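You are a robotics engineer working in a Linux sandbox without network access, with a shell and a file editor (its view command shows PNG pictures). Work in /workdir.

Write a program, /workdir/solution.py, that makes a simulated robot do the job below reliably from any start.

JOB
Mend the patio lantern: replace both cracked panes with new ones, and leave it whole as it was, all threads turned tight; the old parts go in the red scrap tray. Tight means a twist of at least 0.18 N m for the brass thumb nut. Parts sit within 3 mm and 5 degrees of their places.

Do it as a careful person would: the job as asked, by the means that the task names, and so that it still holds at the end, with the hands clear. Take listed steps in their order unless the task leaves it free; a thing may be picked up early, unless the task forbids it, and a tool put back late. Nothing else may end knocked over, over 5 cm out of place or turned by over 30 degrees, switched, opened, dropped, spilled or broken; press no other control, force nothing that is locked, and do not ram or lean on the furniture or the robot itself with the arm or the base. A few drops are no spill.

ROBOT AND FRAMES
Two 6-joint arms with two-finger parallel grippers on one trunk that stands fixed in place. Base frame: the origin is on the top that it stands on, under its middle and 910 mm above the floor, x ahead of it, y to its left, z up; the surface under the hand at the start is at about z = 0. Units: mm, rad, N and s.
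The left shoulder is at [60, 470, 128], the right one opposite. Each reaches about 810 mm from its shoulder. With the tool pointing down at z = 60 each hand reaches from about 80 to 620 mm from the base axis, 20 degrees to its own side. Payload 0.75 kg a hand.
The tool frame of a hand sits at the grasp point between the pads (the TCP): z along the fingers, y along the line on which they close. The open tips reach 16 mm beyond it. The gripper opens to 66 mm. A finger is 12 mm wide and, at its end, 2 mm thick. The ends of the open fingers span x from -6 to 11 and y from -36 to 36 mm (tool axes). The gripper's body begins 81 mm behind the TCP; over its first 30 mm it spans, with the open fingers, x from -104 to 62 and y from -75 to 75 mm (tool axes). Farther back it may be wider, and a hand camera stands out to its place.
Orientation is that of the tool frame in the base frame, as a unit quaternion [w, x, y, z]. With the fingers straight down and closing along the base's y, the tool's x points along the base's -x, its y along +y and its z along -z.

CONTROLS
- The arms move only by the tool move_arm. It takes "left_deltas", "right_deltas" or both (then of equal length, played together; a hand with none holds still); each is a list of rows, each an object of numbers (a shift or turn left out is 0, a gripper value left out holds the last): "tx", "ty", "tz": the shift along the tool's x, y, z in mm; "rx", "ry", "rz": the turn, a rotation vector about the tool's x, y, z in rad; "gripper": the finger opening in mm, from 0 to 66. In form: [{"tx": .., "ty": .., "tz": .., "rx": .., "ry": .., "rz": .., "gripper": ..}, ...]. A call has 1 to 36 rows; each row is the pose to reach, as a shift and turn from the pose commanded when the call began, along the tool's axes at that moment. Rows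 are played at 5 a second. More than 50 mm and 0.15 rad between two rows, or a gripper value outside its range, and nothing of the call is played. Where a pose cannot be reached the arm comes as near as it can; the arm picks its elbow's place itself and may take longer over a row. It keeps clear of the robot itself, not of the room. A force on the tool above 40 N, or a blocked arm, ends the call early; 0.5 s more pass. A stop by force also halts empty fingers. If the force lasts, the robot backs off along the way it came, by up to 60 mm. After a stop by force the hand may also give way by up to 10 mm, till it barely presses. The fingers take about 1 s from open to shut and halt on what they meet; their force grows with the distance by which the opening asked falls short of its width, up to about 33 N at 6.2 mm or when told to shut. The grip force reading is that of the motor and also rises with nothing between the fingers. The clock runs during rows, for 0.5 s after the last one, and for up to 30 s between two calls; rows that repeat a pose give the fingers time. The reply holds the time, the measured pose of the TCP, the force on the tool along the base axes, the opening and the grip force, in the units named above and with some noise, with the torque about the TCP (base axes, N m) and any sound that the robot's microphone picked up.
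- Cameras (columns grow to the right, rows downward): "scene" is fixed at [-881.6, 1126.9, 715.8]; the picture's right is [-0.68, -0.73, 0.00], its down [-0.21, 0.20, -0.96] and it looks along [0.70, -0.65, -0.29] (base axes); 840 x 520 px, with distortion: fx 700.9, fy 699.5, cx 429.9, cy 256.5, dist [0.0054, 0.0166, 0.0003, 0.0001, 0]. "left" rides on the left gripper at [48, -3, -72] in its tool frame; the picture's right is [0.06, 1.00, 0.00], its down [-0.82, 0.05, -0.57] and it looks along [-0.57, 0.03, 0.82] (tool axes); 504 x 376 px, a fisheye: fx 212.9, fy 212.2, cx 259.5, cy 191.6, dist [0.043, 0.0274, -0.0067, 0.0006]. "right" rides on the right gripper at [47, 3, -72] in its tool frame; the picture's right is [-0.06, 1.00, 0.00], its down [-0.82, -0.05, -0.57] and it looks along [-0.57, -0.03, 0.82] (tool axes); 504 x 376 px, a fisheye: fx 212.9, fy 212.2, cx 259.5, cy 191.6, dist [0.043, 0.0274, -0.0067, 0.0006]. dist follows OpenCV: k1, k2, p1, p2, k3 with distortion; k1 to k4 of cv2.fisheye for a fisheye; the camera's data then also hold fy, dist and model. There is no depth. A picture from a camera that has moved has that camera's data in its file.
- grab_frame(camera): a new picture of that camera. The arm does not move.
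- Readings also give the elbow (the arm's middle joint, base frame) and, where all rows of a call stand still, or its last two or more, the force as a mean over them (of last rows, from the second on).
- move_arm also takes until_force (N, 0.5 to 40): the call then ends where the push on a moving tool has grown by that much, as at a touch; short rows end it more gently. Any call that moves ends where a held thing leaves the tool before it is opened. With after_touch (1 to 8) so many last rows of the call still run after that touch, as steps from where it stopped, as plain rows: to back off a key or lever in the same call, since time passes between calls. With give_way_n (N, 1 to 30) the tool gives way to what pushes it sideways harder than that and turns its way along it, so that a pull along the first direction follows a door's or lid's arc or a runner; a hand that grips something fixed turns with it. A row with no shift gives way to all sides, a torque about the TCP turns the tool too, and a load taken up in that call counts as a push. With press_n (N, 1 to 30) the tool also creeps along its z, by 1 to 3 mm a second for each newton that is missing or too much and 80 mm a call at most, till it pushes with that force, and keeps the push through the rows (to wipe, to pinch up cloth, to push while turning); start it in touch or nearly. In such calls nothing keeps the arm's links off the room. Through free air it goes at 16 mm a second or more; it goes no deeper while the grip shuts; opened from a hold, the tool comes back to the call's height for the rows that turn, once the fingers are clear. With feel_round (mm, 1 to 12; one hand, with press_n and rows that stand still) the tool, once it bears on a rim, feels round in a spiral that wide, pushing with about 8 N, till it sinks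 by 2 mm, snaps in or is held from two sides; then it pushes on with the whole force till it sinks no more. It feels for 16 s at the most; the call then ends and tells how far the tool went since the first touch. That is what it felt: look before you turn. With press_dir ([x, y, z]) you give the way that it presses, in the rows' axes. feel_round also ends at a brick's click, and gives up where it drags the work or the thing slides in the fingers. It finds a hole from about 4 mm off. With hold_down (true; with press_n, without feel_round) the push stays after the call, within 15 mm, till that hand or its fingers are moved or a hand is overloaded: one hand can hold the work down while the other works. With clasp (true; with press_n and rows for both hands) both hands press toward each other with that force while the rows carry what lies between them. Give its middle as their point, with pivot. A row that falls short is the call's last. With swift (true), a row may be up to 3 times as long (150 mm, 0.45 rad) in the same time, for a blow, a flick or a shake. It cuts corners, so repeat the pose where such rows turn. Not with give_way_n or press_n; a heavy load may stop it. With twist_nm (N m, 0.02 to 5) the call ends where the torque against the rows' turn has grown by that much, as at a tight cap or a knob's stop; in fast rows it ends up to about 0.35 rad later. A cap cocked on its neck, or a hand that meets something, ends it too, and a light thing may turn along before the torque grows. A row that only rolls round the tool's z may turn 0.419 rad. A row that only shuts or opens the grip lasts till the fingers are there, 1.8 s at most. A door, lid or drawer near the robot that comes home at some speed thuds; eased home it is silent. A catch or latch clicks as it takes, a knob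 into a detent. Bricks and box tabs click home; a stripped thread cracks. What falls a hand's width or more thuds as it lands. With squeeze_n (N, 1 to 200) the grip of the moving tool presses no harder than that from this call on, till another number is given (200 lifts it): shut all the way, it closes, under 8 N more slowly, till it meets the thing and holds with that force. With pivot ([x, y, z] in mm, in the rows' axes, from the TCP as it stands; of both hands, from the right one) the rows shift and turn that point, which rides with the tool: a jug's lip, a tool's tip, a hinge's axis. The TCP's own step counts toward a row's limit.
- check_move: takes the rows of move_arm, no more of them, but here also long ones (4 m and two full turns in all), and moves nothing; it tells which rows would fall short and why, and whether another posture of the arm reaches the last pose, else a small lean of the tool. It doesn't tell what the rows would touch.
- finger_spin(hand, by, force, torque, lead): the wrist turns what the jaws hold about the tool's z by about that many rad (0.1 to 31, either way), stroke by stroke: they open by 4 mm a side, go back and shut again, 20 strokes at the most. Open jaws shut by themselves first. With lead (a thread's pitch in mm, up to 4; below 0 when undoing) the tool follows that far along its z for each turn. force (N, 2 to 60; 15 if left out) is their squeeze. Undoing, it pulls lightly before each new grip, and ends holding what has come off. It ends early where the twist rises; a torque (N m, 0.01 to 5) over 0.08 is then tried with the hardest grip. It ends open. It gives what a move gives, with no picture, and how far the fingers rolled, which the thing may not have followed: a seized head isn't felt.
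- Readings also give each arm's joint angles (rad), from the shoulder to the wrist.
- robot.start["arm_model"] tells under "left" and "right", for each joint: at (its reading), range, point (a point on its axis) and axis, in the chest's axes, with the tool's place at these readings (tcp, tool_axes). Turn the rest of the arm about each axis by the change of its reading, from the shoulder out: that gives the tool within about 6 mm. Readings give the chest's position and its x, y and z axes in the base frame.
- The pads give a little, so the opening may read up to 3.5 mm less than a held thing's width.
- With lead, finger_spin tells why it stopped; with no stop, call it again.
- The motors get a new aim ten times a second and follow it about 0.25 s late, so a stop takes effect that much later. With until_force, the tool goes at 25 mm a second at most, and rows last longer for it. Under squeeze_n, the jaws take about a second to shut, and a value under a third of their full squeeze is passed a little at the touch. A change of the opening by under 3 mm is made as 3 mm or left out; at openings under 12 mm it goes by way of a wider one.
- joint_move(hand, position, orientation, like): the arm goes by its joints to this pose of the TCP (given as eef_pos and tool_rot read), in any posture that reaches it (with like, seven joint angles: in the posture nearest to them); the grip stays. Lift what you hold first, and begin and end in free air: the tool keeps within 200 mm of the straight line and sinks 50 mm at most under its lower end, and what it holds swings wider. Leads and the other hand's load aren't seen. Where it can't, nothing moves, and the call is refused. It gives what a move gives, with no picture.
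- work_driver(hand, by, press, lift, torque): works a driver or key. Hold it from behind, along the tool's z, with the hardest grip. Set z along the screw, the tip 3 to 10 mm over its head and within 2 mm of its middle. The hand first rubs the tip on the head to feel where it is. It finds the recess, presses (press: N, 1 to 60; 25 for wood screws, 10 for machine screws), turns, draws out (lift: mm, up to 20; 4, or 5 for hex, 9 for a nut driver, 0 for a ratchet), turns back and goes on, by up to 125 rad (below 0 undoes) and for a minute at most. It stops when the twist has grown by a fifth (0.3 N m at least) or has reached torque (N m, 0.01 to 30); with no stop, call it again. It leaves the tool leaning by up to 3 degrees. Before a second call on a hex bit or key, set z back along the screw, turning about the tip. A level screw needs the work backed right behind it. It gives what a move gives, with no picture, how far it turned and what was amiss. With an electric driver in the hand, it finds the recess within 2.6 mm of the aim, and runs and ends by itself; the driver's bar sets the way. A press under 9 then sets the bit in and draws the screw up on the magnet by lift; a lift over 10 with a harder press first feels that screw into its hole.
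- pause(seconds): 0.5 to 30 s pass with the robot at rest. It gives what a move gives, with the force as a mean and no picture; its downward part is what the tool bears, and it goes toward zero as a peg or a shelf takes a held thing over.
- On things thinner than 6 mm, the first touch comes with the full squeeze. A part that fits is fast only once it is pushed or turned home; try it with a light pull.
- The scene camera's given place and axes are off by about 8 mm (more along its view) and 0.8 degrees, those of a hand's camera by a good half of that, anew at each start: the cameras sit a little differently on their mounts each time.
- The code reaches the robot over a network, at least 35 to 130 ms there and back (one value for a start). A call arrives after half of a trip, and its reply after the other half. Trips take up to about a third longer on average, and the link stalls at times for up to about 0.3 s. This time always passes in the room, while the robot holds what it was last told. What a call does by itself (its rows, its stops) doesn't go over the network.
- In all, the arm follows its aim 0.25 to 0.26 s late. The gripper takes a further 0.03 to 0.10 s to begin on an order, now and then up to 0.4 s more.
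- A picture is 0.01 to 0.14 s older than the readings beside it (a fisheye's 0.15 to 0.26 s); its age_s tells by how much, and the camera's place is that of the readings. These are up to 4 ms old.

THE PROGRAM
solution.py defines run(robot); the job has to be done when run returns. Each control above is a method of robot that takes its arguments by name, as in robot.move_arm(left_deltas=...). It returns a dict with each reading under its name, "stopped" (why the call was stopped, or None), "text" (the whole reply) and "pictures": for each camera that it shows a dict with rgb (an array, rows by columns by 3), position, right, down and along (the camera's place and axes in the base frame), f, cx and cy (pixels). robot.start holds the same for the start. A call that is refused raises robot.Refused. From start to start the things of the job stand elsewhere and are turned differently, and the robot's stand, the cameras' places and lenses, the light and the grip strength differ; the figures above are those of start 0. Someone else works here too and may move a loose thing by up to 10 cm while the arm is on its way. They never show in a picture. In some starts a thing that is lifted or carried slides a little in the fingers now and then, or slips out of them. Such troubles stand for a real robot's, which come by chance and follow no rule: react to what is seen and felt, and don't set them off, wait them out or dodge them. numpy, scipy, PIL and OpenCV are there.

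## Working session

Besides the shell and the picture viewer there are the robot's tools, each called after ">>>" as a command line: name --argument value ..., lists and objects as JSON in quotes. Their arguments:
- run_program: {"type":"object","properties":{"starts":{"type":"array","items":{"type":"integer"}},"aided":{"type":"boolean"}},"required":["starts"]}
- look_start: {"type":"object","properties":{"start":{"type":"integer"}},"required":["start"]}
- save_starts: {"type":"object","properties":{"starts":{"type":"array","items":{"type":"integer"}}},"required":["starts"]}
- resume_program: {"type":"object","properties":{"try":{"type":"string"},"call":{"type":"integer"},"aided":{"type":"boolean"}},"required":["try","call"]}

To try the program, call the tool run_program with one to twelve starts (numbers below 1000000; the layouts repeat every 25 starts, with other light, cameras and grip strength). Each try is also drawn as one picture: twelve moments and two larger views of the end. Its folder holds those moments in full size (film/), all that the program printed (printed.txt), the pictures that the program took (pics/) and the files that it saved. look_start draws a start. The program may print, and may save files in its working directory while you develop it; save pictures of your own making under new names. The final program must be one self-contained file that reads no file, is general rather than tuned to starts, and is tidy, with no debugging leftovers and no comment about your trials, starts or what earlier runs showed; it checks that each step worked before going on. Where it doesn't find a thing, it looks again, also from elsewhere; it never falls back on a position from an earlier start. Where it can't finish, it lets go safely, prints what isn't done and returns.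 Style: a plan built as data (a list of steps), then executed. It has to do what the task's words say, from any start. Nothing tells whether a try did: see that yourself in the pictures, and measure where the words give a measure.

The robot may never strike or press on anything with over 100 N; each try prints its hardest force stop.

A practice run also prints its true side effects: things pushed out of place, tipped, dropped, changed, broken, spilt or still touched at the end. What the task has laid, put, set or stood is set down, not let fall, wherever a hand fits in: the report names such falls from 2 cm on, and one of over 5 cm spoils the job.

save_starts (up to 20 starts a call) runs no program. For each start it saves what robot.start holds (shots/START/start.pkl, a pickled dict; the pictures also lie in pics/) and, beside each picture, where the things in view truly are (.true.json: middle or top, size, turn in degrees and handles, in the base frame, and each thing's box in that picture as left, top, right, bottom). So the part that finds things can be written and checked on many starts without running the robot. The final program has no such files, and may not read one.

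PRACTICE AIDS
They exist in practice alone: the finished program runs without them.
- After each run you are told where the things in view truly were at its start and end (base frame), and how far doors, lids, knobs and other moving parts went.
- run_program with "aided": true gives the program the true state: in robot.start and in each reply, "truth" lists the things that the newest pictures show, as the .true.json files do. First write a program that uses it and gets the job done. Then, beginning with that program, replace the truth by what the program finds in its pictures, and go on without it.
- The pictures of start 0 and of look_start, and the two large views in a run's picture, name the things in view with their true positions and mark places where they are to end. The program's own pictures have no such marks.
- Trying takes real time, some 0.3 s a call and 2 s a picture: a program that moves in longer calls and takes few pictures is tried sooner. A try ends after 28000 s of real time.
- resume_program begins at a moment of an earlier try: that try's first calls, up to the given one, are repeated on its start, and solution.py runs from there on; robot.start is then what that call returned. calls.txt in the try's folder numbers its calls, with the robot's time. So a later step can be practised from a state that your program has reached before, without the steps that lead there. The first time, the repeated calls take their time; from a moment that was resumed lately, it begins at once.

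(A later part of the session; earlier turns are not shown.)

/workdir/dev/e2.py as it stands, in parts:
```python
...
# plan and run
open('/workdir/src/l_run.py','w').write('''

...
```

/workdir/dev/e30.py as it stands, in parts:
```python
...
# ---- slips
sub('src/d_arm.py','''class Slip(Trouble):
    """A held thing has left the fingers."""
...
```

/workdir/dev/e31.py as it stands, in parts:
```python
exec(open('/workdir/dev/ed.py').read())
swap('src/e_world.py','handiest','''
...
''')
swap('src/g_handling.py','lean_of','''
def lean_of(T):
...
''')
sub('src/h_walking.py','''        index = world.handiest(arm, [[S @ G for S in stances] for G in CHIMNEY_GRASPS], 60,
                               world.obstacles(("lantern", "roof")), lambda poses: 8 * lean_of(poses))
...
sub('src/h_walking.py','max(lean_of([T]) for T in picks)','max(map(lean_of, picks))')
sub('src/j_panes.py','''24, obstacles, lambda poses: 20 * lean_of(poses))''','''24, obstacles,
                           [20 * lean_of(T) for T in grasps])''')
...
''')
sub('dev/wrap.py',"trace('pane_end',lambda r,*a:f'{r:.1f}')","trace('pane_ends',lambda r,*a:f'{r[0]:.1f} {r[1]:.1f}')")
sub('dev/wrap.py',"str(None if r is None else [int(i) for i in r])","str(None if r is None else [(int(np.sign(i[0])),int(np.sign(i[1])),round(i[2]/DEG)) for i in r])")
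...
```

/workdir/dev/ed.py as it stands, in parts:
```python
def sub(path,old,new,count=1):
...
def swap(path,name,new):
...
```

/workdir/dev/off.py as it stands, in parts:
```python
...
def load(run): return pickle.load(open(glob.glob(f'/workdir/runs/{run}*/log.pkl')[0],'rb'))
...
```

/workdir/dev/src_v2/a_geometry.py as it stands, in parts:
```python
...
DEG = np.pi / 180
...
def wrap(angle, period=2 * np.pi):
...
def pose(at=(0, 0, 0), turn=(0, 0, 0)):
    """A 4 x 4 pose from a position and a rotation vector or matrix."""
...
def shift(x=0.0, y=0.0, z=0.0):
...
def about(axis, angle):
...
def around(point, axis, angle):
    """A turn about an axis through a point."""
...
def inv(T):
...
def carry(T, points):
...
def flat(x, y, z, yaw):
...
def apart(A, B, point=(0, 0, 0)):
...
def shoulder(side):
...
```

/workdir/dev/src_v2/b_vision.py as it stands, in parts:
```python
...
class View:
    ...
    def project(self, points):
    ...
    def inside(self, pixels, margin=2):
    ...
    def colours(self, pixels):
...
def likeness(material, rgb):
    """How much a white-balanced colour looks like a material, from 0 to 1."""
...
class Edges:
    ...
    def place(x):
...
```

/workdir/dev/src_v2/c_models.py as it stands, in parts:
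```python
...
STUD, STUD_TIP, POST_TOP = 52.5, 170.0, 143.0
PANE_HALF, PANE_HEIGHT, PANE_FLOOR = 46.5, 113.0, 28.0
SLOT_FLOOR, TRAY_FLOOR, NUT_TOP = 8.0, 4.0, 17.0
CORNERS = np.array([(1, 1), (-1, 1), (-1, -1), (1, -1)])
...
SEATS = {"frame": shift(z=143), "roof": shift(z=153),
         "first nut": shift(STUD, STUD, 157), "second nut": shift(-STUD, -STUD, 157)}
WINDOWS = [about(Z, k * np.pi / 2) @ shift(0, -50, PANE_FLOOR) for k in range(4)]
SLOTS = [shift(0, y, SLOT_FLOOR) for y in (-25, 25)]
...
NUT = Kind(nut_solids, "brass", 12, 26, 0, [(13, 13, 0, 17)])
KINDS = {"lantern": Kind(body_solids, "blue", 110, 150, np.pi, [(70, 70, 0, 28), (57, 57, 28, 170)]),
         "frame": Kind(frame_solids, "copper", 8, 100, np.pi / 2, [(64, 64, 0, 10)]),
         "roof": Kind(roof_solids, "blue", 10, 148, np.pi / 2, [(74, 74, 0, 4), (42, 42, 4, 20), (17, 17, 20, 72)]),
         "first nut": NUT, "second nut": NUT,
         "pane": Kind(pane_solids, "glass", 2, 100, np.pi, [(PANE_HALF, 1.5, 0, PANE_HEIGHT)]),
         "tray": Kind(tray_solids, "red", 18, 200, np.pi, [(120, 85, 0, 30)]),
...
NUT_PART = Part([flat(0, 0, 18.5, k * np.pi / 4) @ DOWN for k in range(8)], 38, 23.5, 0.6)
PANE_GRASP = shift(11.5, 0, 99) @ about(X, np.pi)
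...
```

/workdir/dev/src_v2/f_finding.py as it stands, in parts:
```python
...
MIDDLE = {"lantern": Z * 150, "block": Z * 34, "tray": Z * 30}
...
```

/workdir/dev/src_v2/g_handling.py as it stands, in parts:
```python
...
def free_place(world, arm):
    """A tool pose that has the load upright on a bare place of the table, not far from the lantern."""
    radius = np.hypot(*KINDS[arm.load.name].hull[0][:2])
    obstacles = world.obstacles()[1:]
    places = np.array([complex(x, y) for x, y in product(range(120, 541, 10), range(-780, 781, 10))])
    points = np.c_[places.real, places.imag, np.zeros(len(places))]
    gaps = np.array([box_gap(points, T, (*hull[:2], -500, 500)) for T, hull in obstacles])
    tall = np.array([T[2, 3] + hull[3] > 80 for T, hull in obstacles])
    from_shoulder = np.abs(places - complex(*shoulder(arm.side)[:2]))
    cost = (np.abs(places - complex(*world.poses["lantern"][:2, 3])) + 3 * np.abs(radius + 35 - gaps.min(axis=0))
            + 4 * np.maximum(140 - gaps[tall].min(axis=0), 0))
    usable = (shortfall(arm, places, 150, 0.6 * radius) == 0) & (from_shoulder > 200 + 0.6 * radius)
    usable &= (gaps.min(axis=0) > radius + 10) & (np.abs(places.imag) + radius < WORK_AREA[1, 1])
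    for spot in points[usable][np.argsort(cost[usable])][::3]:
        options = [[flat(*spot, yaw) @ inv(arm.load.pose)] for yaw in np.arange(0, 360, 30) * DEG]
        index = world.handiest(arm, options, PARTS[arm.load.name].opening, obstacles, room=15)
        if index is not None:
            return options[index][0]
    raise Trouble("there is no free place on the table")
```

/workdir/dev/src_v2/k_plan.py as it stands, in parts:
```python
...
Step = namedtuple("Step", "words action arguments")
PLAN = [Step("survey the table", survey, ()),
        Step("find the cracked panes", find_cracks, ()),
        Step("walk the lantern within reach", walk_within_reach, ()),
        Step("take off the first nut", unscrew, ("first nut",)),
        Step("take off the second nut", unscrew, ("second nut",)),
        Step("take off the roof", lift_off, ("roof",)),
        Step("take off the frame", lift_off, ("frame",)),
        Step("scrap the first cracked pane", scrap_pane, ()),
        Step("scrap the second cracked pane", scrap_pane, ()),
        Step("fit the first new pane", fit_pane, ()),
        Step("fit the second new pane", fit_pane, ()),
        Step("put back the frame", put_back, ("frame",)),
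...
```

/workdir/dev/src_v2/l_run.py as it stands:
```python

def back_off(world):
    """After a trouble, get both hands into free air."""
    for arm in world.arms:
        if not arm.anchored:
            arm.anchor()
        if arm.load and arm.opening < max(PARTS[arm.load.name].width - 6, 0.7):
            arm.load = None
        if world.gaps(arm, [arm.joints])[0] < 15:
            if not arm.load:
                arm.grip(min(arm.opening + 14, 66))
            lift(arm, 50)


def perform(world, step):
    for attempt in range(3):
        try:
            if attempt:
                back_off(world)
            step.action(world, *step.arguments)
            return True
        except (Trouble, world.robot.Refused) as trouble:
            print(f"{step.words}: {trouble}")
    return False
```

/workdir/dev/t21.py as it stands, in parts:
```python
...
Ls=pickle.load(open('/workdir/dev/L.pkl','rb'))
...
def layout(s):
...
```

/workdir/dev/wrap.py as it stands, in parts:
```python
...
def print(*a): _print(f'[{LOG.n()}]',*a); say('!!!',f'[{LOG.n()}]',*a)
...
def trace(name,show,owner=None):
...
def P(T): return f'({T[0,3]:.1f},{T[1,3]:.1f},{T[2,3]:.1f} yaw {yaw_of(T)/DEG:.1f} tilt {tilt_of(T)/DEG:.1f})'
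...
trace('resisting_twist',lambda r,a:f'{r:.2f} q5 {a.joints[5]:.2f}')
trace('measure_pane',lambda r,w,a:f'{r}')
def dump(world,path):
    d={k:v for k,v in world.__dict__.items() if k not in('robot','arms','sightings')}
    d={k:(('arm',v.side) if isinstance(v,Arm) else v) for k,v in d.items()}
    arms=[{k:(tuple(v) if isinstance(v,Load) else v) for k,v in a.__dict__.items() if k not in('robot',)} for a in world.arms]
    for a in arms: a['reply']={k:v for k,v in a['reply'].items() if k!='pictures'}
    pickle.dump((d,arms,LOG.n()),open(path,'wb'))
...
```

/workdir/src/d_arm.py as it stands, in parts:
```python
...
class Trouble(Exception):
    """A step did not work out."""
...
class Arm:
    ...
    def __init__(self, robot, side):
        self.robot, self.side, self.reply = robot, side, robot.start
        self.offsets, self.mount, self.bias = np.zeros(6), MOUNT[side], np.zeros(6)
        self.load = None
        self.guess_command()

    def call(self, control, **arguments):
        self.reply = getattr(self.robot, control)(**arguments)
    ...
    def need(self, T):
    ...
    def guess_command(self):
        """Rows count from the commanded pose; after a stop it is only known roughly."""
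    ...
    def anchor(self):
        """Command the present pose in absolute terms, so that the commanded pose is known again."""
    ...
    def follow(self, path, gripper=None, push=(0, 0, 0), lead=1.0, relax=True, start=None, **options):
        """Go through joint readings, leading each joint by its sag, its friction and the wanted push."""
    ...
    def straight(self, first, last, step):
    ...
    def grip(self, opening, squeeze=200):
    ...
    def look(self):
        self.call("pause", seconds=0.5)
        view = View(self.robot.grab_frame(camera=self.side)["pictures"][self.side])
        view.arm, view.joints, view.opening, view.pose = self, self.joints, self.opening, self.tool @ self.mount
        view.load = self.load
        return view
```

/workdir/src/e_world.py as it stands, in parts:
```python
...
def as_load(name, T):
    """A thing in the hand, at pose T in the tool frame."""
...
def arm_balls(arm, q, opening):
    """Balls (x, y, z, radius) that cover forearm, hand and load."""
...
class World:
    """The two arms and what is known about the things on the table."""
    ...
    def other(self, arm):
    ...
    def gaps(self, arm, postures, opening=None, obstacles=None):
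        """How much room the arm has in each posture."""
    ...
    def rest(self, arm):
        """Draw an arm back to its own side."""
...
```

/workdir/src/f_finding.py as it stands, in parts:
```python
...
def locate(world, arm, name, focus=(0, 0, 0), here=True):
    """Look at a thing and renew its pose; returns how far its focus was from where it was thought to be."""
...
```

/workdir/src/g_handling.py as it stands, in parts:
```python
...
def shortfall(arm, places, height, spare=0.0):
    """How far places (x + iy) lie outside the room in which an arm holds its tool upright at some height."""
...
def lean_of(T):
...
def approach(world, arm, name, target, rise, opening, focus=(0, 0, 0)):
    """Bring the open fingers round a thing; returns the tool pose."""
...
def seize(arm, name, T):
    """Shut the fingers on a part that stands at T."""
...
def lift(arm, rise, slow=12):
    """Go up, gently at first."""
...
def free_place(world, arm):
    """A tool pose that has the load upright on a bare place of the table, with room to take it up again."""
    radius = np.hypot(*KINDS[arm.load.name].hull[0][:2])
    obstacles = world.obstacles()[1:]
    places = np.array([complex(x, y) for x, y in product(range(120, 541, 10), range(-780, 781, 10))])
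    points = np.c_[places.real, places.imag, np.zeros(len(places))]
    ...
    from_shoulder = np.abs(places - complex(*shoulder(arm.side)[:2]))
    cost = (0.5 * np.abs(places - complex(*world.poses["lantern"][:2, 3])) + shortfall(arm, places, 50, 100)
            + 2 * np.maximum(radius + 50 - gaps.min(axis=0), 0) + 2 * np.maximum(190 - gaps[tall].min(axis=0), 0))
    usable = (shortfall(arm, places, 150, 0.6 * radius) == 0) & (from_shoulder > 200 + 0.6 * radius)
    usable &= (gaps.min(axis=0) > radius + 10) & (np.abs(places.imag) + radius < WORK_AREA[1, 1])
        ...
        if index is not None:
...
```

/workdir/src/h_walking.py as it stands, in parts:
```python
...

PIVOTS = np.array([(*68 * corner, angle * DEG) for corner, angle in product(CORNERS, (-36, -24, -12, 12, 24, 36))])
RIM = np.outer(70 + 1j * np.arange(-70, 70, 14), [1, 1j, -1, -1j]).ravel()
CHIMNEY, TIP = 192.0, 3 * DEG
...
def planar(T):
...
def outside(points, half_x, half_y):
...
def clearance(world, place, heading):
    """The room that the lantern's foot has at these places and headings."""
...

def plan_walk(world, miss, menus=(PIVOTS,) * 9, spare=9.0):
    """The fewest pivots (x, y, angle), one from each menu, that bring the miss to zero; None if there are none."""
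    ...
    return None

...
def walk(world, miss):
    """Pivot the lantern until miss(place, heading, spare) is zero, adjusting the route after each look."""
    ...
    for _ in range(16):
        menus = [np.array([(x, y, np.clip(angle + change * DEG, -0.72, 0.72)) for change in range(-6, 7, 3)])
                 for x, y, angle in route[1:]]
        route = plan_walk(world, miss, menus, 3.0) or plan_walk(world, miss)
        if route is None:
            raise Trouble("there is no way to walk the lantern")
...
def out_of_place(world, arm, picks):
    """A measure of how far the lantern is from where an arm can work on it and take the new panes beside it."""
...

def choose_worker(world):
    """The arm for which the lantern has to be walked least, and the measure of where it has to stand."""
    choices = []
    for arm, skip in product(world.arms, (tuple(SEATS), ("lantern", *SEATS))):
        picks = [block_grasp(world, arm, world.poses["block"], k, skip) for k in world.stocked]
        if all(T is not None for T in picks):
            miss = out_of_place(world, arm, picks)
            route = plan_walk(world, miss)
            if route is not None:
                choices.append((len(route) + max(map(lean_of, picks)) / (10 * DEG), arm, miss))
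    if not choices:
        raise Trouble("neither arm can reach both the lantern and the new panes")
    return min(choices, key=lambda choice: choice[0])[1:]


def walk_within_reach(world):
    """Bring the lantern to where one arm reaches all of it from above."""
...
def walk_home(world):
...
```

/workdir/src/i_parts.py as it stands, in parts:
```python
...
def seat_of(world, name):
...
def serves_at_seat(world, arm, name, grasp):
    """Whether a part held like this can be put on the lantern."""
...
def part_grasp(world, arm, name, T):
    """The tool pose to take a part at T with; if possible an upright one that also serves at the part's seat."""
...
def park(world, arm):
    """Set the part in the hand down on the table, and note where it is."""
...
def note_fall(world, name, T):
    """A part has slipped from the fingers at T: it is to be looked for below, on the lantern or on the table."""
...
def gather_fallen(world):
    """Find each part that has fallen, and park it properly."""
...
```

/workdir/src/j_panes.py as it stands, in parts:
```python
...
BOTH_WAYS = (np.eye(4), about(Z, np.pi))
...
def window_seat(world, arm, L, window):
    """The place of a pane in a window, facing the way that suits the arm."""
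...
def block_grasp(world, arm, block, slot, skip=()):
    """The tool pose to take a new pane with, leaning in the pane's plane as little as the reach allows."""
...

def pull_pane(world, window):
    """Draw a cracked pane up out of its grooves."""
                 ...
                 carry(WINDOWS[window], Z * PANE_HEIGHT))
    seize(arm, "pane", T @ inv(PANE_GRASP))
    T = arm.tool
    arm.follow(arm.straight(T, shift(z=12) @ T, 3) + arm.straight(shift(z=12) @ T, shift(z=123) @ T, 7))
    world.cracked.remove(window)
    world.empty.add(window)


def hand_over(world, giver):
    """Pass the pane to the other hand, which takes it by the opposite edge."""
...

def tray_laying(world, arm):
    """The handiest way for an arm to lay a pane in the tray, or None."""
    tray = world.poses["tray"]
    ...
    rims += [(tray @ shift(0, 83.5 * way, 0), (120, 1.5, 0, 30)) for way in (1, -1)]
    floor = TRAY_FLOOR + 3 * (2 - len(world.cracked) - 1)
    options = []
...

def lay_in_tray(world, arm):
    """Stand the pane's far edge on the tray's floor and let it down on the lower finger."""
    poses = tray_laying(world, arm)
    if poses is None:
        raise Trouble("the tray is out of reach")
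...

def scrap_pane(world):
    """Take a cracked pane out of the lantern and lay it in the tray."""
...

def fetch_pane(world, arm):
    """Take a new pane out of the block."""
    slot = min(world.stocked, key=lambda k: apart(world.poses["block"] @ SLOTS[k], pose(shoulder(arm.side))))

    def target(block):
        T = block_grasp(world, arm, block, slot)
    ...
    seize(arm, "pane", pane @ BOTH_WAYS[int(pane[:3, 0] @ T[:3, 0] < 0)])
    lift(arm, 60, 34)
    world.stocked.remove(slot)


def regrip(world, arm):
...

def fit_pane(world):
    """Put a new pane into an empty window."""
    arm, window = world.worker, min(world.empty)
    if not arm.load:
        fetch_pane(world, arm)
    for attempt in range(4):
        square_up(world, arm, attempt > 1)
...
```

View /workdir/dev/m.png

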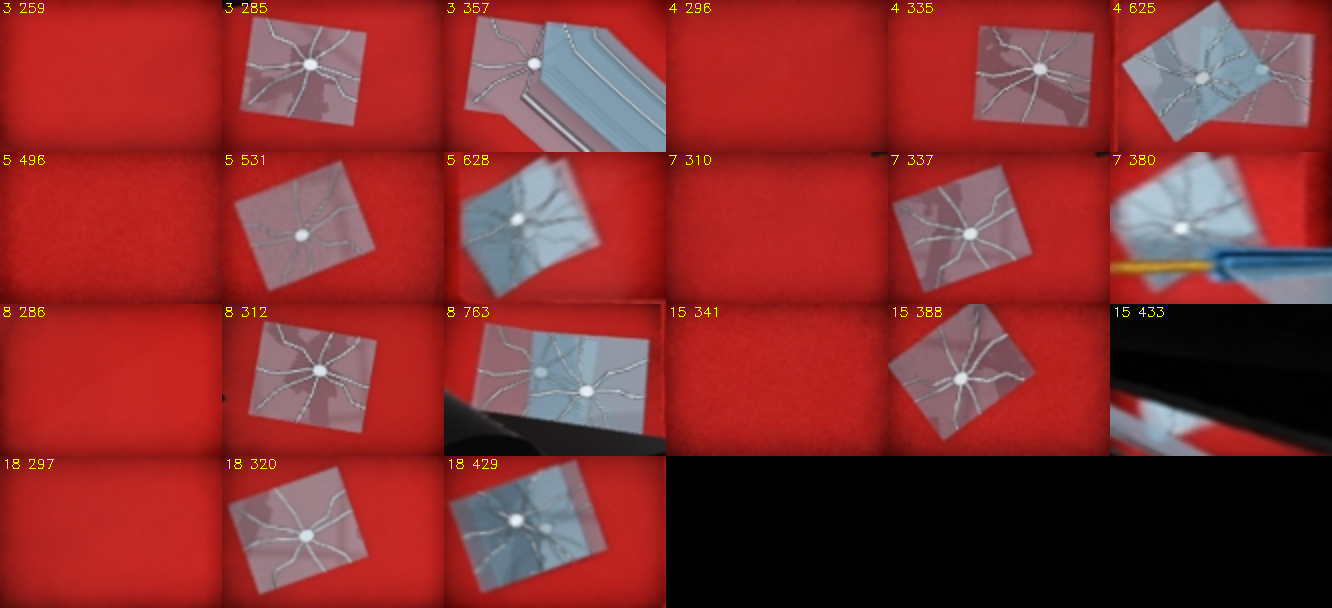

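```bash
cd /workdir; cat > dev/e32.py <<'E'
exec(open('/workdir/dev/ed.py').read())
sub('src/d_arm.py','''        view.load = self.load
        return view''','''        view.load, self.view = self.load, view
        return view''')
sub('src/d_arm.py','''        self.load = None
        self.guess_command()

    def call''','''        self.load = self.view = None
        self.guess_command()

    def call''')
swap('src/j_panes.py','scrap_pane','''
def panes_in_tray(world, arm):
    """Look into the tray and count the panes by how much they pale its red floor."""
    locate(world, arm, "tray", here=False)
    floor = list(product(range(-110, 111, 4), range(-75, 76, 4), [TRAY_FLOOR]))
    pixels = arm.view.project(carry(inv(arm.view.pose) @ world.poses["tray"], floor))
    rgb = arm.view.colours(pixels)
    paleness = rgb[:, 1:].mean(axis=1) / (rgb[:, 0] + 0.05)
    paleness[(likeness("black", rgb) > 0.5) | ~arm.view.inside(pixels)] = 1
    return np.digitize(paleness.mean(), (0.26, 0.42))


def scrap_pane(world, count):
    """Take a cracked pane out of the lantern and lay it in the tray, which then holds so many."""
    worker, helper = world.worker, world.other(world.worker)
    layer = next((arm for arm in (worker, helper) if tray_laying(world, arm, count)), None)
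    if layer is None:
        raise Trouble("the tray is out of reach")
    if len(world.cracked) > 2 - count:
        locate(world, layer, "tray", here=False)
        world.rest(helper)
        pull_pane(world, min(world.cracked))
    if worker.load and tray_laying(world, worker, count) is None:
        hand_over(world, worker)
    layer = next((arm for arm in (helper, worker) if arm.load), layer)
    if layer.load:
        lay_in_tray(world, layer, count)
    if panes_in_tray(world, layer) < count:
        raise Trouble("the pane is not to be seen in the tray")
    world.rest(helper)
''')
sub('src/j_panes.py','''def tray_laying(world, arm):
    """The handiest way for an arm to lay a pane in the tray, or None."""''','''def tray_laying(world, arm, count):
    """The handiest way for an arm to lay the first or second pane in the tray, or None."""''')
sub('src/j_panes.py','floor = TRAY_FLOOR + 3 * (2 - len(world.cracked) - 1)','floor = TRAY_FLOOR + 3 * (count - 1)')
sub('src/j_panes.py','''def lay_in_tray(world, arm):''','''def lay_in_tray(world, arm, count):''')
sub('src/j_panes.py','''    poses = tray_laying(world, arm)
''','''    poses = tray_laying(world, arm, count)
''')
sub('src/j_panes.py','''    """Take a new pane out of the block."""
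''','''    """Take a new pane out of the block."""
    if not world.stocked:
        raise Trouble("there is no new pane left")
''')
sub('src/k_plan.py','first cracked pane", scrap_pane, ()','first cracked pane", scrap_pane, (1,)')
sub('src/k_plan.py','second cracked pane", scrap_pane, ()','second cracked pane", scrap_pane, (2,)')
open('/workdir/src/l_run.py','w').write('''

def back_off(world):
    """After a trouble, get both hands into free air."""
    for arm in world.arms:
        if not arm.anchored:
            arm.anchor()
        if world.gaps(arm, [arm.joints])[0] < 15:
            if not arm.load:
                arm.grip(min(arm.opening + 14, 66))
            lift(arm, 50, 25)


def perform(world, step):
    """Try a step until it has worked; False if it won't."""
    for attempt in range(5):
        try:
            if attempt:
                back_off(world)
                gather_fallen(world)
            step.action(world, *step.arguments)
            return True
        except (Trouble, world.robot.Refused) as trouble:
            print(f"{step.words}: {trouble}")
            if isinstance(trouble, Slip) and trouble.name in SEATS:
                note_fall(world, trouble.name, trouble.pose)
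    return False


def put_away(world):
    """Set down whatever the hands still hold: a pane in the tray, a part on the table."""
    for arm in world.arms:
        if arm.load and arm.load.name == "pane":
            if tray_laying(world, arm, 2) is None:
                hand_over(world, arm)
                arm = world.other(arm)
            lay_in_tray(world, arm, 2)
        elif arm.load:
            park(world, arm)


def run(robot):
    world = World(robot)
    for number, step in enumerate(PLAN):
        if not perform(world, step):
            for action in (back_off, put_away, clear_hands):
                perform(world, Step("let go safely", action, ()))
            print("Not done: " + "; ".join(later.words for later in PLAN[number:]) + ".")
            return
    print("The lantern is mended.")
''')
sub('dev/wrap.py',"trace('measure_pane'","trace('panes_in_tray',lambda r,*a:f'{r}')\ntrace('measure_pane'")
sub('dev/wrap.py',"if k not in('robot',)} for a in world.arms]","if k not in('robot','view')} for a in world.arms]")
E
python3 dev/e32.py; cat dev/t21.py | head -30
```

```text
exec(open('/workdir/dev/off.py').read())
Ls=pickle.load(open('/workdir/dev/L.pkl','rb'))
Ls[3]['block']=[181,-114,63]; Ls[8]['block']=[247,59,-96]
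st=pickle.load(open('/workdir/shots/0/start.pkl','rb'))
def layout(s):
    l=Ls[s]; w=World(Fake(st))
    for n,d in (('block',[230,-130,90]),('tray',[200,-90,-80] if s!=18 else [200,-20,-80]),('lantern',0)): v=l[n] or d; w.poses[n]=flat(v[0],v[1],0,v[2]*DEG)
    w.cracked={0,1}
    for a in w.arms:
        q=a.need(pose(shoulder(a.side) + (250, 0, 210)) @ DOWN); T=forward(a.side,q); x,y,z,ww=Rotation.from_matrix(T[:3,:3]).as_quat()
        a.reply={f'{a.side}_joint angles':np.insert(q*[SIDE[a.side],1,1,SIDE[a.side],1,SIDE[a.side]],2,0),f'{a.side}_eef_pos':T[:3,3],f'{a.side}_tool_rot':[ww,x,y,z],f'{a.side}_opening':66}
    return w
def apply(L,i):
    c=PIVOT_CORNERS[i]; return L@around((c.real,c.imag,0),Z,PIVOT_ANGLES[i])
if __name__=='__main__':
  for s in range(25):
    w=layout(s); out=[]; L0=w.poses['lantern']; t=time.time()
    for a in w.arms:
        w.poses['lantern']=L0; w.mounted=set(SEATS)
        picks=[block_grasp(w,a,w.poses['block'],k,('lantern',*SEATS)) for k in (0,1)]
        lean=None if any(T is None for T in picks) else round(max(lean_of([T]) for T in picks)/DEG)
        if lean is None: out.append(f'{a.side[0]}: -'); continue
        r=plan_walk(w,out_of_reach(w,a))
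        if r is None: out.append(f'{a.side[0]}: lean {lean} no route'); continue
        L=L0
        for i in r: L=apply(L,i)
        w.poses['lantern']=L; w.mounted=set(); w.cracked={1}
        lay=[tray_laying(w,b) for b in (a,w.other(a))]; w.cracked={0,1}
        ok=[block_grasp(w,a,w.poses['block'],k) is not None for k in (0,1)]
        try: [window_seat(w,a,L,k) for k in (0,1)]; ws='ok'
```

```bash
cd /workdir; cat > dev/e33.py <<'E'
exec(open('/workdir/dev/ed.py').read())
sub('src/j_panes.py','''    seize(arm, "pane", T @ inv(PANE_GRASP))
    T = arm.tool
    arm.follow(arm.straight(T, shift(z=12) @ T, 3) + arm.straight(shift(z=12) @ T, shift(z=123) @ T, 7))
    world.cracked.remove(window)
    world.empty.add(window)
''','''    seize(arm, "pane", T @ inv(PANE_GRASP))
    world.cracked.remove(window)
    world.empty.add(window)
    T = arm.tool
    arm.follow(arm.straight(T, shift(z=12) @ T, 3) + arm.straight(shift(z=12) @ T, shift(z=123) @ T, 7))
''')
sub('src/j_panes.py','''    lift(arm, 60, 34)
    world.stocked.remove(slot)
''','''    world.stocked.remove(slot)
    lift(arm, 60, 34)
''')
sub('src/j_panes.py','''def pull_pane(''','''def note_pane_fall(world, T):
    """A pane has slipped from the fingers at T: if that was in a slot or in a window, it stands there now."""
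    def within(place, height):
        x, y, z = carry(inv(place), T[:3, 3])
        return max(abs(x), abs(y)) < 5 and z < height

    is_old = len(world.stocked) == len(SLOTS)
    world.stocked |= {k for k, slot in enumerate(SLOTS) if within(world.poses["block"] @ slot, 60)}
    for k in [k for k in world.empty if within(world.poses["lantern"] @ WINDOWS[k], PANE_HEIGHT + 12 * is_old)]:
        world.empty.remove(k)
        if is_old:
            world.cracked.add(k)


def pull_pane(''')
sub('src/j_panes.py','''def fit_pane(world):
    """Put a new pane into an empty window."""
''','''def fit_pane(world, count):
    """Put a new pane into an empty window, so that so many are fitted."""
    if len(world.empty) <= 2 - count:
        return
''')
sub('src/k_plan.py','first new pane", fit_pane, ()','first new pane", fit_pane, (1,)')
sub('src/k_plan.py','second new pane", fit_pane, ()','second new pane", fit_pane, (2,)')
sub('src/l_run.py','''            if isinstance(trouble, Slip) and trouble.name in SEATS:
                note_fall(world, trouble.name, trouble.pose)
''','''            if isinstance(trouble, Slip) and trouble.name == "pane":
                note_pane_fall(world, trouble.pose)
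            elif isinstance(trouble, Slip):
                note_fall(world, trouble.name, trouble.pose)
''')
sub('src/l_run.py','''        if world.gaps(arm, [arm.joints])[0] < 15:
            if not arm.load:
                arm.grip(min(arm.opening + 14, 66))
            lift(arm, 50, 25)
''','''        if world.gaps(arm, [arm.joints])[0] < 15 and not arm.load:
            arm.grip(min(arm.opening + 14, 66))
        for _ in range(3):
            if world.gaps(arm, [arm.joints])[0] < 15:
                lift(arm, 45, 30)
''')
E
python3 dev/e33.py; cat > dev/t24.py <<'E'
exec(open('/workdir/dev/t21.py').read().split("def apply")[0])
rng=np.random.default_rng(int(sys.argv[1]))
count=[0]
def pivot(w,c,an):
    count[0]+=1
    w.home=w.poses['lantern'] if w.home is None else w.home
    w.poses['lantern']=w.poses['lantern']@around(c,Z,an)@flat(*rng.normal(0,2,2),0,rng.normal(0,1.2*DEG))
for s in range(25):
    w=layout(s); t=time.time(); L0=w.poses['lantern']; out=[]; count[0]=0
    w.cracked={int(k) for k in rng.permutation(4)[:2]}
    try:
        a,miss=choose_worker(w); n0=len(plan_walk(w,miss)); walk(w,miss); n1=count[0]; L=w.poses['lantern']
        for n in ('first nut','second nut','roof','frame'):
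            G=NUT_PART.grasps[0] if 'nut' in n else inv(seat_of(w,n))@part_grasp(w,a,n,seat_of(w,n))
            del w.mounted[n]; a.load=as_load(n,inv(G)); T=free_place(w,a); w.poses[n]=T@a.load.pose; a.load=None; out.append(w.poses[n][:2,3].round())
        for k in w.cracked: window_seat(w,a,L,k)
        ok=[block_grasp(w,a,w.poses['block'],k) is not None for k in (0,1)]
        lay=[tray_laying(w,b,1) is not None for b in (a,w.other(a))]
        a.load=as_load('pane',inv(PANE_GRASP)); out.append((free_place(w,a)@a.load.pose)[:2,3].round()); a.load=None
        bad=[]
        for n in ('frame','roof','first nut','second nut'):
            T=part_grasp(w,a,n,w.poses[n]); 
            if not serves_at_seat(w,a,n,inv(w.poses[n])@T): bad.append(n+'!')
            T0=w.poses[n]; k=0
            for an in np.arange(0,360,60)*DEG:
                w.poses[n]=shift(95*np.cos(an),95*np.sin(an))@T0
                try: part_grasp(w,a,n,w.poses[n])
                except Trouble: k+=1
            if k: bad.append(f'{n}:{k}')
            del w.poses[n]; w.mounted[n]=0.0
        walk_home(w)
        print(s,a.side[0],n0,n1,count[0]-n1,L[:2,3].round(),*out,''.join(str(int(v)) for v in ok+lay),bad,round(time.time()-t))
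    except Trouble as e: print(s,out,'TROUBLE',e)
E
timeout 570 python3 dev/t24.py 0
```

```text
0 l 2 2 2 [216.  65.] [330. 490.] [410. 150.] [320. 660.] [410. 380.] [420. 240.] 1101 [] 3
1 r 3 3 2 [254. -49.] [ 350. -410.] [ 390. -270.] [ 330. -580.] [ 420. -150.] [ 360. -340.] 1101 [] 3
2 r 1 1 1 [245. -85.] [ 330. -490.] [ 330. -570.] [ 280. -720.] [ 430. -150.] [ 400. -400.] 1101 [] 2
3 [array([400., 320.]), array([350., 560.]), array([290., 720.])] TROUBLE there is no free place on the table
4 r 2 1 1 [320. -80.] [ 350. -450.] [ 390. -340.] [ 330. -620.] [ 150. -730.] [ 430. -240.] 1101 [] 2
5 [] TROUBLE neither arm can reach both the lantern and the new panes
6 r 1 1 1 [ 209. -102.] [ 390. -260.] [ 340. -520.] [ 300. -690.] [ 390. -390.] [ 410. -140.] 1101 [] 3
7 l 2 2 2 [158. 176.] [390. 120.] [360.  30.] [340. 590.] [410. 250.] [230. 760.] 1111 ['second nut:1'] 2
8 r 0 0 0 [ 202. -149.] [ 410. -260.] [ 330. -620.] [ 210. -720.] [ 400. -110.] [ 360. -710.] 1110 ['first nut:1', 'second nut:2'] 7
9 r 3 3 3 [262. -62.] [ 350. -390.] [ 380. -300.] [ 330. -560.] [ 420. -180.] [ 290. -430.] 1101 [] 4
10 r 2 2 2 [264. -39.] [ 340. -430.] [ 400. -240.] [ 330. -600.] [ 440. -350.] [ 430. -130.] 1101 ['frame:1'] 3
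11 l 2 2 2 [178. 168.] [400. 260.] [390.  70.] [330. 600.] [420. 390.] [400. 160.] 1111 [] 3
12 r 1 1 1 [226. -75.] [ 350. -490.] [ 410. -230.] [ 320. -660.] [ 390. -360.] [ 420. -110.] 1101 [] 2
13 r 2 2 2 [220. -71.] [ 330. -460.] [ 330. -540.] [ 290. -710.] [ 410. -360.] [ 420. -130.] 1101 [] 2
14 l 1 1 1 [199.  93.] [340. 490.] [410. 190.] [320. 660.] [400. 360.] [400.  80.] 1101 [] 2
15 [array([330., 520.]), array([410., 320.]), array([300., 690.])] TROUBLE there is no free place on the table
16 r 1 1 1 [200. -64.] [ 390. -220.] [ 350. -440.] [ 330. -610.] [ 420. -340.] [ 410. -110.] 1101 [] 2
17 r 2 1 1 [225. -58.] [ 410. -200.] [ 340. -510.] [ 310. -680.] [ 410. -400.] [410. -90.] 1101 [] 3
18 l 2 2 3 [186. 264.] [350.  60.] [390. 140.] [310. 700.] [400. 320.] [410. 480.] 1111 ['first nut:2'] 3
19 r 2 2 2 [225. -75.] [ 350. -490.] [ 410. -210.] [ 320. -660.] [ 400. -350.] [ 420. -100.] 1101 [] 3
20 r 2 2 3 [ 229. -103.] [ 380. -310.] [ 350. -500.] [ 310. -670.] [ 410. -170.] [ 370. -410.] 1101 [] 3
21 l 1 1 1 [276.  78.] [350. 490.] [420. 230.] [320. 660.] [420. 380.] [440. 140.] 1101 [] 3
22 r 1 1 1 [247. -89.] [ 410. -240.] [ 350. -540.] [ 290. -710.] [ 400. -400.] [ 420. -130.] 1101 [] 3
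23 r 3 3 3 [228. -70.] [ 350. -410.] [ 380. -320.] [ 330. -580.] [ 410. -180.] [ 280. -400.] 1101 [] 5
24 r 1 1 1 [230. -88.] [ 350. -510.] [ 410. -200.] [ 310. -680.] [ 410. -400.] [ 420. -100.] 1101 ['second nut:1'] 3
```

```bash
cd /workdir; cat > dev/t35.py <<'E'
exec(open('/workdir/dev/t21.py').read().split("def apply")[0])
for s in range(25): print(s,Ls[s])
w=layout(5)
for cr in ({0,1},{1,2},{2,3},{0,3},{0,2},{1,3}):
  w.cracked=cr
  for a,skip in product(w.arms, (tuple(SEATS), ("lantern", *SEATS))):
    picks=[block_grasp(w,a,w.poses['block'],k,skip) for k in (0,1)]
    if any(T is None for T in picks): continue
    m=out_of_place(w,a,picks)
    print(cr,a.side,len(skip),[round(lean_of(T)/DEG) for T in picks],[None if r is None else len(r) for r in (plan_walk(w,m,spare=sp) for sp in (9,5,2))])
E
python3 dev/t35.py
```

```text
0 {'lantern': [167.0, 38.0, -136.0], 'block': [269.0, 254.0, -89.0], 'tray': [267.0, -231.0, -76.0], 'leaflet': [685.0, 174.0, -82.0], 'left': [301.0, 187.4, 304.0], 'right': [279.4, -79.3, 303.6]}
1 {'lantern': [159.0, -4.0, 84.0], 'block': [201.0, -208.0, 88.0], 'tray': [235.0, 238.0, 100.0], 'leaflet': None, 'left': [264.4, 119.9, 304.3], 'right': [266.2, -116.0, 303.7]}
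2 {'lantern': [219.0, -54.0, -19.0], 'block': [272.0, -252.0, 87.0], 'tray': [257.0, 259.0, 79.0], 'leaflet': None, 'left': [281.6, 70.7, 303.3], 'right': [277.4, -221.0, 304.8]}
3 {'lantern': [299.0, 124.0, 56.0], 'block': [181, -114, 63], 'tray': [258.0, 392.0, 54.0], 'leaflet': None, 'left': [305.9, 286.3, 304.8], 'right': [300.6, -469.9, 326.6]}
4 {'lantern': [358.0, -36.0, 115.0], 'block': [213.0, -245.0, 90.0], 'tray': [177.0, 232.0, 92.0], 'leaflet': None, 'left': [271.5, 102.9, 303.6], 'right': [269.5, -107.4, 303.4]}
5 {'lantern': [286.0, 75.0, 23.0], 'block': [280.0, -193.0, 74.0], 'tray': [316.0, 352.0, 101.0], 'leaflet': None, 'left': [284.4, 211.6, 304.4], 'right': [285.5, -55.3, 302.4]}
6 {'lantern': [159.0, -72.0, -4.0], 'block': [207.0, -312.0, 92.0], 'tray': [206.0, 174.0, 117.0], 'leaflet': None, 'left': [300.4, 469.8, 325.9], 'right': [312.8, -278.6, 304.9]}
7 {'lantern': [76.0, 163.0, -59.0], 'block': [257.0, 359.0, -71.0], 'tray': None, 'leaflet': None, 'left': [326.7, 458.4, 341.5], 'right': [300.9, -469.7, 326.5]}
8 {'lantern': [202.0, -149.0, -152.0], 'block': [247, 59, -96], 'tray': [289.0, -431.0, -85.0], 'leaflet': None, 'left': [300.6, 470.6, 326.4], 'right': [256.1, -331.6, 367.5]}
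9 {'lantern': [259.0, -8.0, 1.0], 'block': [181.0, -215.0, 87.0], 'tray': [268.0, 256.0, 119.0], 'leaflet': None, 'left': [274.0, 97.2, 303.2], 'right': [270.8, -104.8, 303.2]}
10 {'lantern': [173.0, 4.0, 102.0], 'block': [215.0, -222.0, 110.0], 'tray': [241.0, 268.0, 61.0], 'leaflet': None, 'left': [309.9, 172.4, 304.2], 'right': [270.6, -105.0, 303.4]}
11 {'lantern': [106.0, 166.0, -124.0], 'block': [247.0, 373.0, -99.0], 'tray': None, 'leaflet': None, 'left': [298.5, 330.3, 346.4], 'right': [300.4, -470.3, 326.2]}
12 {'lantern': [233.0, -57.0, 27.0], 'block': [231.0, -279.0, 71.0], 'tray': [216.0, 200.0, 71.0], 'leaflet': None, 'left': [300.2, 469.7, 326.1], 'right': [305.8, -179.1, 304.7]}
13 {'lantern': [192.0, -18.0, 59.0], 'block': [293.0, -218.0, 118.0], 'tray': [303.0, 216.0, 91.0], 'leaflet': None, 'left': [271.9, 102.4, 303.5], 'right': [257.8, -133.7, 304.2]}
14 {'lantern': [156.0, 52.0, -72.0], 'block': [243.0, 264.0, -68.0], 'tray': [274.0, -200.0, -67.0], 'leaflet': None, 'left': [289.4, 204.4, 304.7], 'right': [284.4, -58.6, 302.6]}
15 {'lantern': [287.0, 113.0, 91.0], 'block': None, 'tray': [256.0, 338.0, 82.0], 'leaflet': None, 'left': [314.4, 276.3, 304.7], 'right': [300.6, -470.4, 326.1]}
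16 {'lantern': [198.0, -3.0, 64.0], 'block': [198.0, -244.0, 85.0], 'tray': [188.0, 245.0, 90.0], 'leaflet': None, 'left': [310.6, 171.3, 304.5], 'right': [262.7, -123.1, 304.3]}
17 {'lantern': [191.0, -31.0, 1.0], 'block': [258.0, -285.0, 101.0], 'tray': [279.0, 214.0, 90.0], 'leaflet': None, 'left': [277.1, 87.0, 303.9], 'right': [257.1, -134.3, 329.1]}
18 {'lantern': [75.0, 234.0, -138.0], 'block': [253.0, 464.0, -88.0], 'tray': None, 'leaflet': None, 'left': [320.5, 453.3, 305.9], 'right': [300.7, -469.8, 325.9]}
19 {'lantern': [185.0, -18.0, 42.0], 'block': [235.0, -280.0, 63.0], 'tray': [294.0, 260.0, 121.0], 'leaflet': None, 'left': [269.5, 107.5, 303.2], 'right': [311.8, -167.6, 304.0]}
20 {'lantern': [153.0, -75.0, 114.0], 'block': [183.0, -324.0, 82.0], 'tray': [203.0, 217.0, 61.0], 'leaflet': None, 'left': [300.3, 470.3, 326.7], 'right': [300.2, -470.4, 325.6]}
21 {'lantern': [226.0, 47.0, -173.0], 'block': [265.0, 270.0, -108.0], 'tray': [295.0, -204.0, -58.0], 'leaflet': None, 'left': [301.1, 187.2, 304.4], 'right': [282.0, -69.2, 303.5]}
22 {'lantern': [220.0, -55.0, 92.0], 'block': [225.0, -339.0, 58.0], 'tray': [220.0, 202.0, 57.0], 'leaflet': None, 'left': [281.3, 74.8, 303.2], 'right': [294.5, -196.7, 304.7]}
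23 {'lantern': [229.0, 9.0, 74.0], 'block': [197.0, -214.0, 90.0], 'tray': [264.0, 302.0, 79.0], 'leaflet': None, 'left': [264.2, 121.6, 304.3], 'right': [278.4, -80.9, 303.9]}
24 {'lantern': [219.0, -52.0, 67.0], 'block': [261.0, -283.0, 92.0], 'tray': [225.0, 210.0, 113.0], 'leaflet': None, 'left': [276.9, 86.8, 304.0], 'right': [294.8, -196.8, 327.7]}
{0, 1} right 4 [0, 0] [4, 3, 3]
{0, 1} right 5 [0, 0] [4, 3, 3]
{1, 2} right 4 [0, 0] [None, 5, 5]
{1, 2} right 5 [0, 0] [None, 5, 5]
{2, 3} right 4 [0, 0] [4, 3, 3]
{2, 3} right 5 [0, 0] [4, 3, 3]
{0, 3} right 4 [0, 0] [None, 4, 4]
{0, 3} right 5 [0, 0] [None, 4, 4]
{0, 2} right 4 [0, 0] [None, 4, 4]
{0, 2} right 5 [0, 0] [None, 4, 4]
{1, 3} right 4 [0, 0] [None, None, 5]
{1, 3} right 5 [0, 0] [None, None, 5]
```

```bash
cd /workdir; cat > dev/e34.py <<'E'
exec(open('/workdir/dev/ed.py').read())
sub('src/h_walking.py','''PIVOTS = np.array([(*68 * corner, angle * DEG) for corner, angle in product(CORNERS, (-36, -24, -12, 12, 24, 36))])
''','''PIVOTS, FINE_PIVOTS = (np.array([(*68 * corner, angle * DEG) for corner, angle in product(CORNERS, angles) if angle])
                       for angles in (range(-36, 37, 12), range(-36, 37, 6)))
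''')
sub('src/h_walking.py','def plan_walk(world, miss, menus=(PIVOTS,) * 9, spare=9.0):','def search_walk(world, miss, menus, spare):')
sub('src/h_walking.py','''def pivot(''','''def plan_walk(world, miss, rest=()):
    """A route close to the rest of an earlier one, else a new one."""
    close = [np.array([(x, y, np.clip(angle + change * DEG, -0.72, 0.72)) for change in range(-6, 7, 3)])
             for x, y, angle in rest]
    routes = (search_walk(world, miss, *way) for way in ((close, 3), ([PIVOTS] * 8, 9), ([FINE_PIVOTS] * 8, 4)))
    return next((route for route in routes if route is not None), None)


def pivot(''')
sub('src/h_walking.py','''        menus = [np.array([(x, y, np.clip(angle + change * DEG, -0.72, 0.72)) for change in range(-6, 7, 3)])
                 for x, y, angle in route[1:]]
        route = plan_walk(world, miss, menus, 3.0) or plan_walk(world, miss)
''','''        route = plan_walk(world, miss, route[1:])
''')
swap('src/h_walking.py','out_of_place','''
def out_of_place(world, arm, balls):
    """A measure of how far the lantern is from where an arm can work on it and it is clear of these balls."""
    spots = [(0j, 230)] + [(planar(SEATS[nut])[0], 212) for nut in SEATS if KINDS[nut] is NUT]
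    spots += [(planar(WINDOWS[k])[0], 256) for k in world.cracked]
    balls = balls[balls[:, 2] - balls[:, 3] < STUD_TIP + 10]

    def miss(place, heading, spare):
        room = outside((balls[:, :2] @ (1, 1j) - place[:, None]) / heading[:, None], 57, 57) - balls[:, 3]
        return np.max([shortfall(arm, place + heading * spot, height, spare) for spot, height in spots]
                      + [9 + spare - room.min(axis=1)], axis=0)
    return miss
''')
swap('src/h_walking.py','choose_worker','''
def choose_worker(world):
    """The arm for which the lantern has to be walked least, if possible one that reaches the new panes itself."""
    for pairs in ([(arm, arm) for arm in world.arms], [(arm, world.other(arm)) for arm in world.arms]):
        choices = []
        for (worker, fetcher), skip in product(pairs, (tuple(SEATS), ("lantern", *SEATS))):
            picks = [block_grasp(world, fetcher, world.poses["block"], k, skip) for k in world.stocked]
            if all(T is not None for T in picks):
                miss = out_of_place(world, worker, np.vstack([arm_balls(fetcher, fetcher.need(T), 24) for T in picks]))
                route = plan_walk(world, miss)
                if route is not None:
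                    choices.append((len(route) + max(map(lean_of, picks)) / (10 * DEG), worker, miss))
        if choices:
            return min(choices, key=lambda choice: choice[0])[1:]
    raise Trouble("the lantern and the new panes are out of reach")
''')
swap('src/j_panes.py','fetch_pane','''
def fetch_pane(world):
    """Take a new pane out of the block, with the working hand if that reaches it."""
    def target(block):
        T = block_grasp(world, arm, block, slot)
        if T is None:
            raise Trouble("the new panes are out of reach")
        return T

    slots = sorted(world.stocked, key=lambda k: apart(world.poses["block"] @ SLOTS[k], pose(shoulder(world.worker.side))))
    arm, slot = next(((arm, slot) for arm, slot in product((world.worker, world.other(world.worker)), slots)
                      if block_grasp(world, arm, world.poses["block"], slot) is not None), (None, None))
    if arm is None:
        raise Trouble("there is no new pane within reach")
    world.rest(world.other(arm))
    T = approach(world, arm, "block", target, 50, 24, carry(SLOTS[slot], Z * 26))
    pane = world.poses["block"] @ SLOTS[slot]
    seize(arm, "pane", pane @ BOTH_WAYS[int(pane[:3, 0] @ T[:3, 0] < 0)])
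    world.stocked.remove(slot)
    lift(arm, 60, 34)
''')
sub('src/j_panes.py','''    arm, window = world.worker, min(world.empty)
    if not arm.load:
        fetch_pane(world, arm)
''','''    arm, helper, window = world.worker, world.other(world.worker), min(world.empty)
    if not arm.load and not helper.load:
        fetch_pane(world)
    if not arm.load:
        hand_over(world, helper)
''')
sub('src/g_handling.py','''    cost = (0.5 * np.abs(places - complex(*world.poses["lantern"][:2, 3])) + shortfall(arm, places, 50, 100)
            + 2 * np.maximum(radius + 50 - gaps.min(axis=0), 0) + 2 * np.maximum(190 - gaps[tall].min(axis=0), 0))
''','''    cost = (np.abs(places - complex(*world.poses["lantern"][:2, 3])) + 3 * np.abs(radius + 35 - gaps.min(axis=0))
            + 4 * np.maximum(135 + 0.5 * radius - gaps[tall].min(axis=0), 0))
''')
E
python3 dev/e34.py
python3 - <<'E'
s=open('/workdir/dev/t24.py').read()
s=s.replace("for s in range(25):\n    w=layout(s); t=time.time();","""JIT=int(sys.argv[2]); quiet=JIT>0
Ls[15]['block']=[214,-116,75]
for s in range(25):
    w=layout(s); t=time.time()
    while JIT:
        w=layout(s)
        for n in ('lantern','block','tray'): w.poses[n]=pose((*rng.uniform(-JIT,JIT,2),0))@w.poses[n]@about(Z,rng.uniform(-1,1)*(3.14 if n=='lantern' else 0.3))
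        if clearance(w,*(np.array([v]) for v in planar(w.poses['lantern'])))[0]>25: break
    pass;""")
s=s.replace("        print(s,a.side[0],n0","        if not quiet or not all(ok) or not any(lay) or max(n1,count[0]-n1)>5 or any('!' in b for b in bad): print(s,a.side[0],n0")
s=s.replace("print(s,out,'TROUBLE',e)","print(s,out,'TROUBLE',e,w.cracked,{n:P(T) for n,T in w.poses.items() if n in MIDDLE})")
open('/workdir/dev/t24.py','w').write(s)
E
(timeout 570 python3 dev/t24.py 0 0 > dev/o1.txt 2>&1 &  timeout 570 sh -c 'for i in 1 2 3; do python3 dev/t24.py $i 30; done' > dev/o2.txt 2>&1; wait); cat dev/o1.txt; echo; cat dev/o2.txt
```

```text
0 l 2 2 2 [216.  65.] [390. 150.] [430.  90.] [370. 450.] [310. 640.] [420. 240.] 1101 ['first nut:1'] 4
1 r 3 3 2 [254. -49.] [ 370. -270.] [ 350. -340.] [ 330. -490.] [ 420. -150.] [ 260. -360.] 1101 [] 4
2 r 1 1 1 [245. -85.] [ 140. -260.] [ 400. -210.] [ 370. -450.] [ 310. -640.] [ 420. -110.] 1101 ['first nut:3', 'second nut:1'] 4
3 l 0 0 0 [299. 124.] [390. 340.] [420. 280.] [360. 640.] [180. 730.] [160. 220.] 1110 ['first nut:2'] 7
4 r 2 1 1 [320. -80.] [ 360. -280.] [ 390. -340.] [ 340. -490.] [ 350. -710.] [ 440. -230.] 1101 ['first nut:2'] 3
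5 r 4 4 4 [251. -38.] [ 430. -120.] [ 430. -190.] [ 380. -390.] [ 320. -580.] [ 420. -260.] 1101 ['first nut:1', 'second nut:1'] 21
6 r 1 1 1 [ 214. -103.] [ 330. -240.] [ 400. -250.] [ 380. -450.] [ 420. -130.] [ 300. -580.] 1101 ['first nut:2'] 4
7 l 3 3 3 [233. 185.] [410. 310.] [420. 380.] [370. 550.] [410. 120.] [270. 680.] 1111 ['first nut:1'] 4
8 r 0 0 0 [ 202. -149.] [ 400. -280.] [ 420. -210.] [ 300. -690.] [370. -90.] [ 330. -250.] 1110 ['first nut:1'] 16
9 r 2 2 2 [285. -88.] [ 320. -310.] [ 390. -310.] [ 350. -460.] [ 430. -190.] [ 300. -610.] 1101 [] 3
10 r 3 3 2 [256. -51.] [ 400. -250.] [ 390. -320.] [ 340. -470.] [ 420. -130.] [ 370. -630.] 1101 [] 4
11 l 2 2 2 [174. 159.] [320.   0.] [370.  50.] [400. 220.] [390. 520.] [410. 370.] 1111 ['first nut:2'] 3
12 r 1 1 1 [230. -78.] [ 390. -200.] [ 410. -260.] [ 380. -430.] [ 310. -620.] [ 430. -110.] 1111 ['first nut:1'] 3
13 r 1 1 1 [191. -59.] [ 170. -260.] [ 400. -120.] [ 320. -430.] [ 310. -650.] [350. -40.] 1101 ['first nut:3', 'second nut:2'] 3
14 l 2 2 2 [219.  74.] [380. 190.] [430. 140.] [370. 440.] [320. 640.] [410. 280.] 1101 ['first nut:1'] 3
15 l 0 0 0 [287. 113.] [390. 330.] [400. 400.] [330. 590.] [180. 730.] [430. 240.] 1110 ['first nut:3', 'second nut:2'] 6
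16 r 1 1 1 [196. -65.] [ 320. -180.] [ 380. -220.] [ 370. -380.] [ 320. -580.] [ 400. -120.] 1101 ['first nut:2'] 3
17 r 2 2 2 [223. -73.] [ 390. -190.] [ 420. -250.] [ 380. -460.] [ 310. -650.] [ 420. -100.] 1101 ['first nut:1'] 3
18 l 2 2 2 [192. 264.] [320.  90.] [380. 130.] [410. 320.] [390. 620.] [250. 710.] 1111 ['roof:1', 'first nut:2'] 3
19 r 2 2 2 [220. -78.] [ 390. -200.] [ 430. -140.] [ 370. -440.] [ 320. -640.] [ 410. -290.] 1101 ['first nut:1'] 3
20 r 2 2 3 [ 228. -101.] [ 360. -290.] [ 400. -230.] [ 370. -450.] [ 310. -640.] [ 420. -130.] 1101 [] 3
21 l 1 1 1 [242.  83.] [410. 200.] [430. 140.] [380. 450.] [310. 640.] [430. 300.] 1101 ['first nut:1'] 4
22 r 1 1 1 [243. -87.] [ 150. -230.] [ 400. -260.] [ 380. -460.] [ 420. -130.] [ 420. -330.] 1101 ['first nut:4'] 4
23 r 3 3 3 [262. -62.] [ 370. -280.] [ 410. -220.] [ 320. -430.] [ 310. -650.] [ 430. -120.] 1101 [] 5
24 r 1 1 1 [227. -94.] [ 380. -190.] [ 420. -240.] [ 380. -470.] [ 300. -680.] [ 420. -100.] 1101 ['first nut:1'] 4

8 [array([ 410., -300.]), array([ 440., -240.]), array([ 290., -710.])] TROUBLE there is no free place on the table {0, 3} {'block': '(220.4,74.3,0.0 yaw -100.7 tilt 0.0)', 'tray': '(298.4,-448.0,0.0 yaw -101.4 tilt 0.0)', 'lantern': '(240.4,-170.3,0.0 yaw 123.1 tilt 0.0)'}
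1 r 5 6 6 [ 340. -133.] [220.  40.] [280.  20.] [ 310. -380.] [ 360. -600.] [ 430. -280.] 1101 ['second nut:1'] 8
8 r 0 0 0 [ 206. -162.] [ 400. -280.] [ 410. -210.] [ 350. -660.] [ 150. -730.] [ 410. -110.] 0110 ['first nut:2'] 15
```

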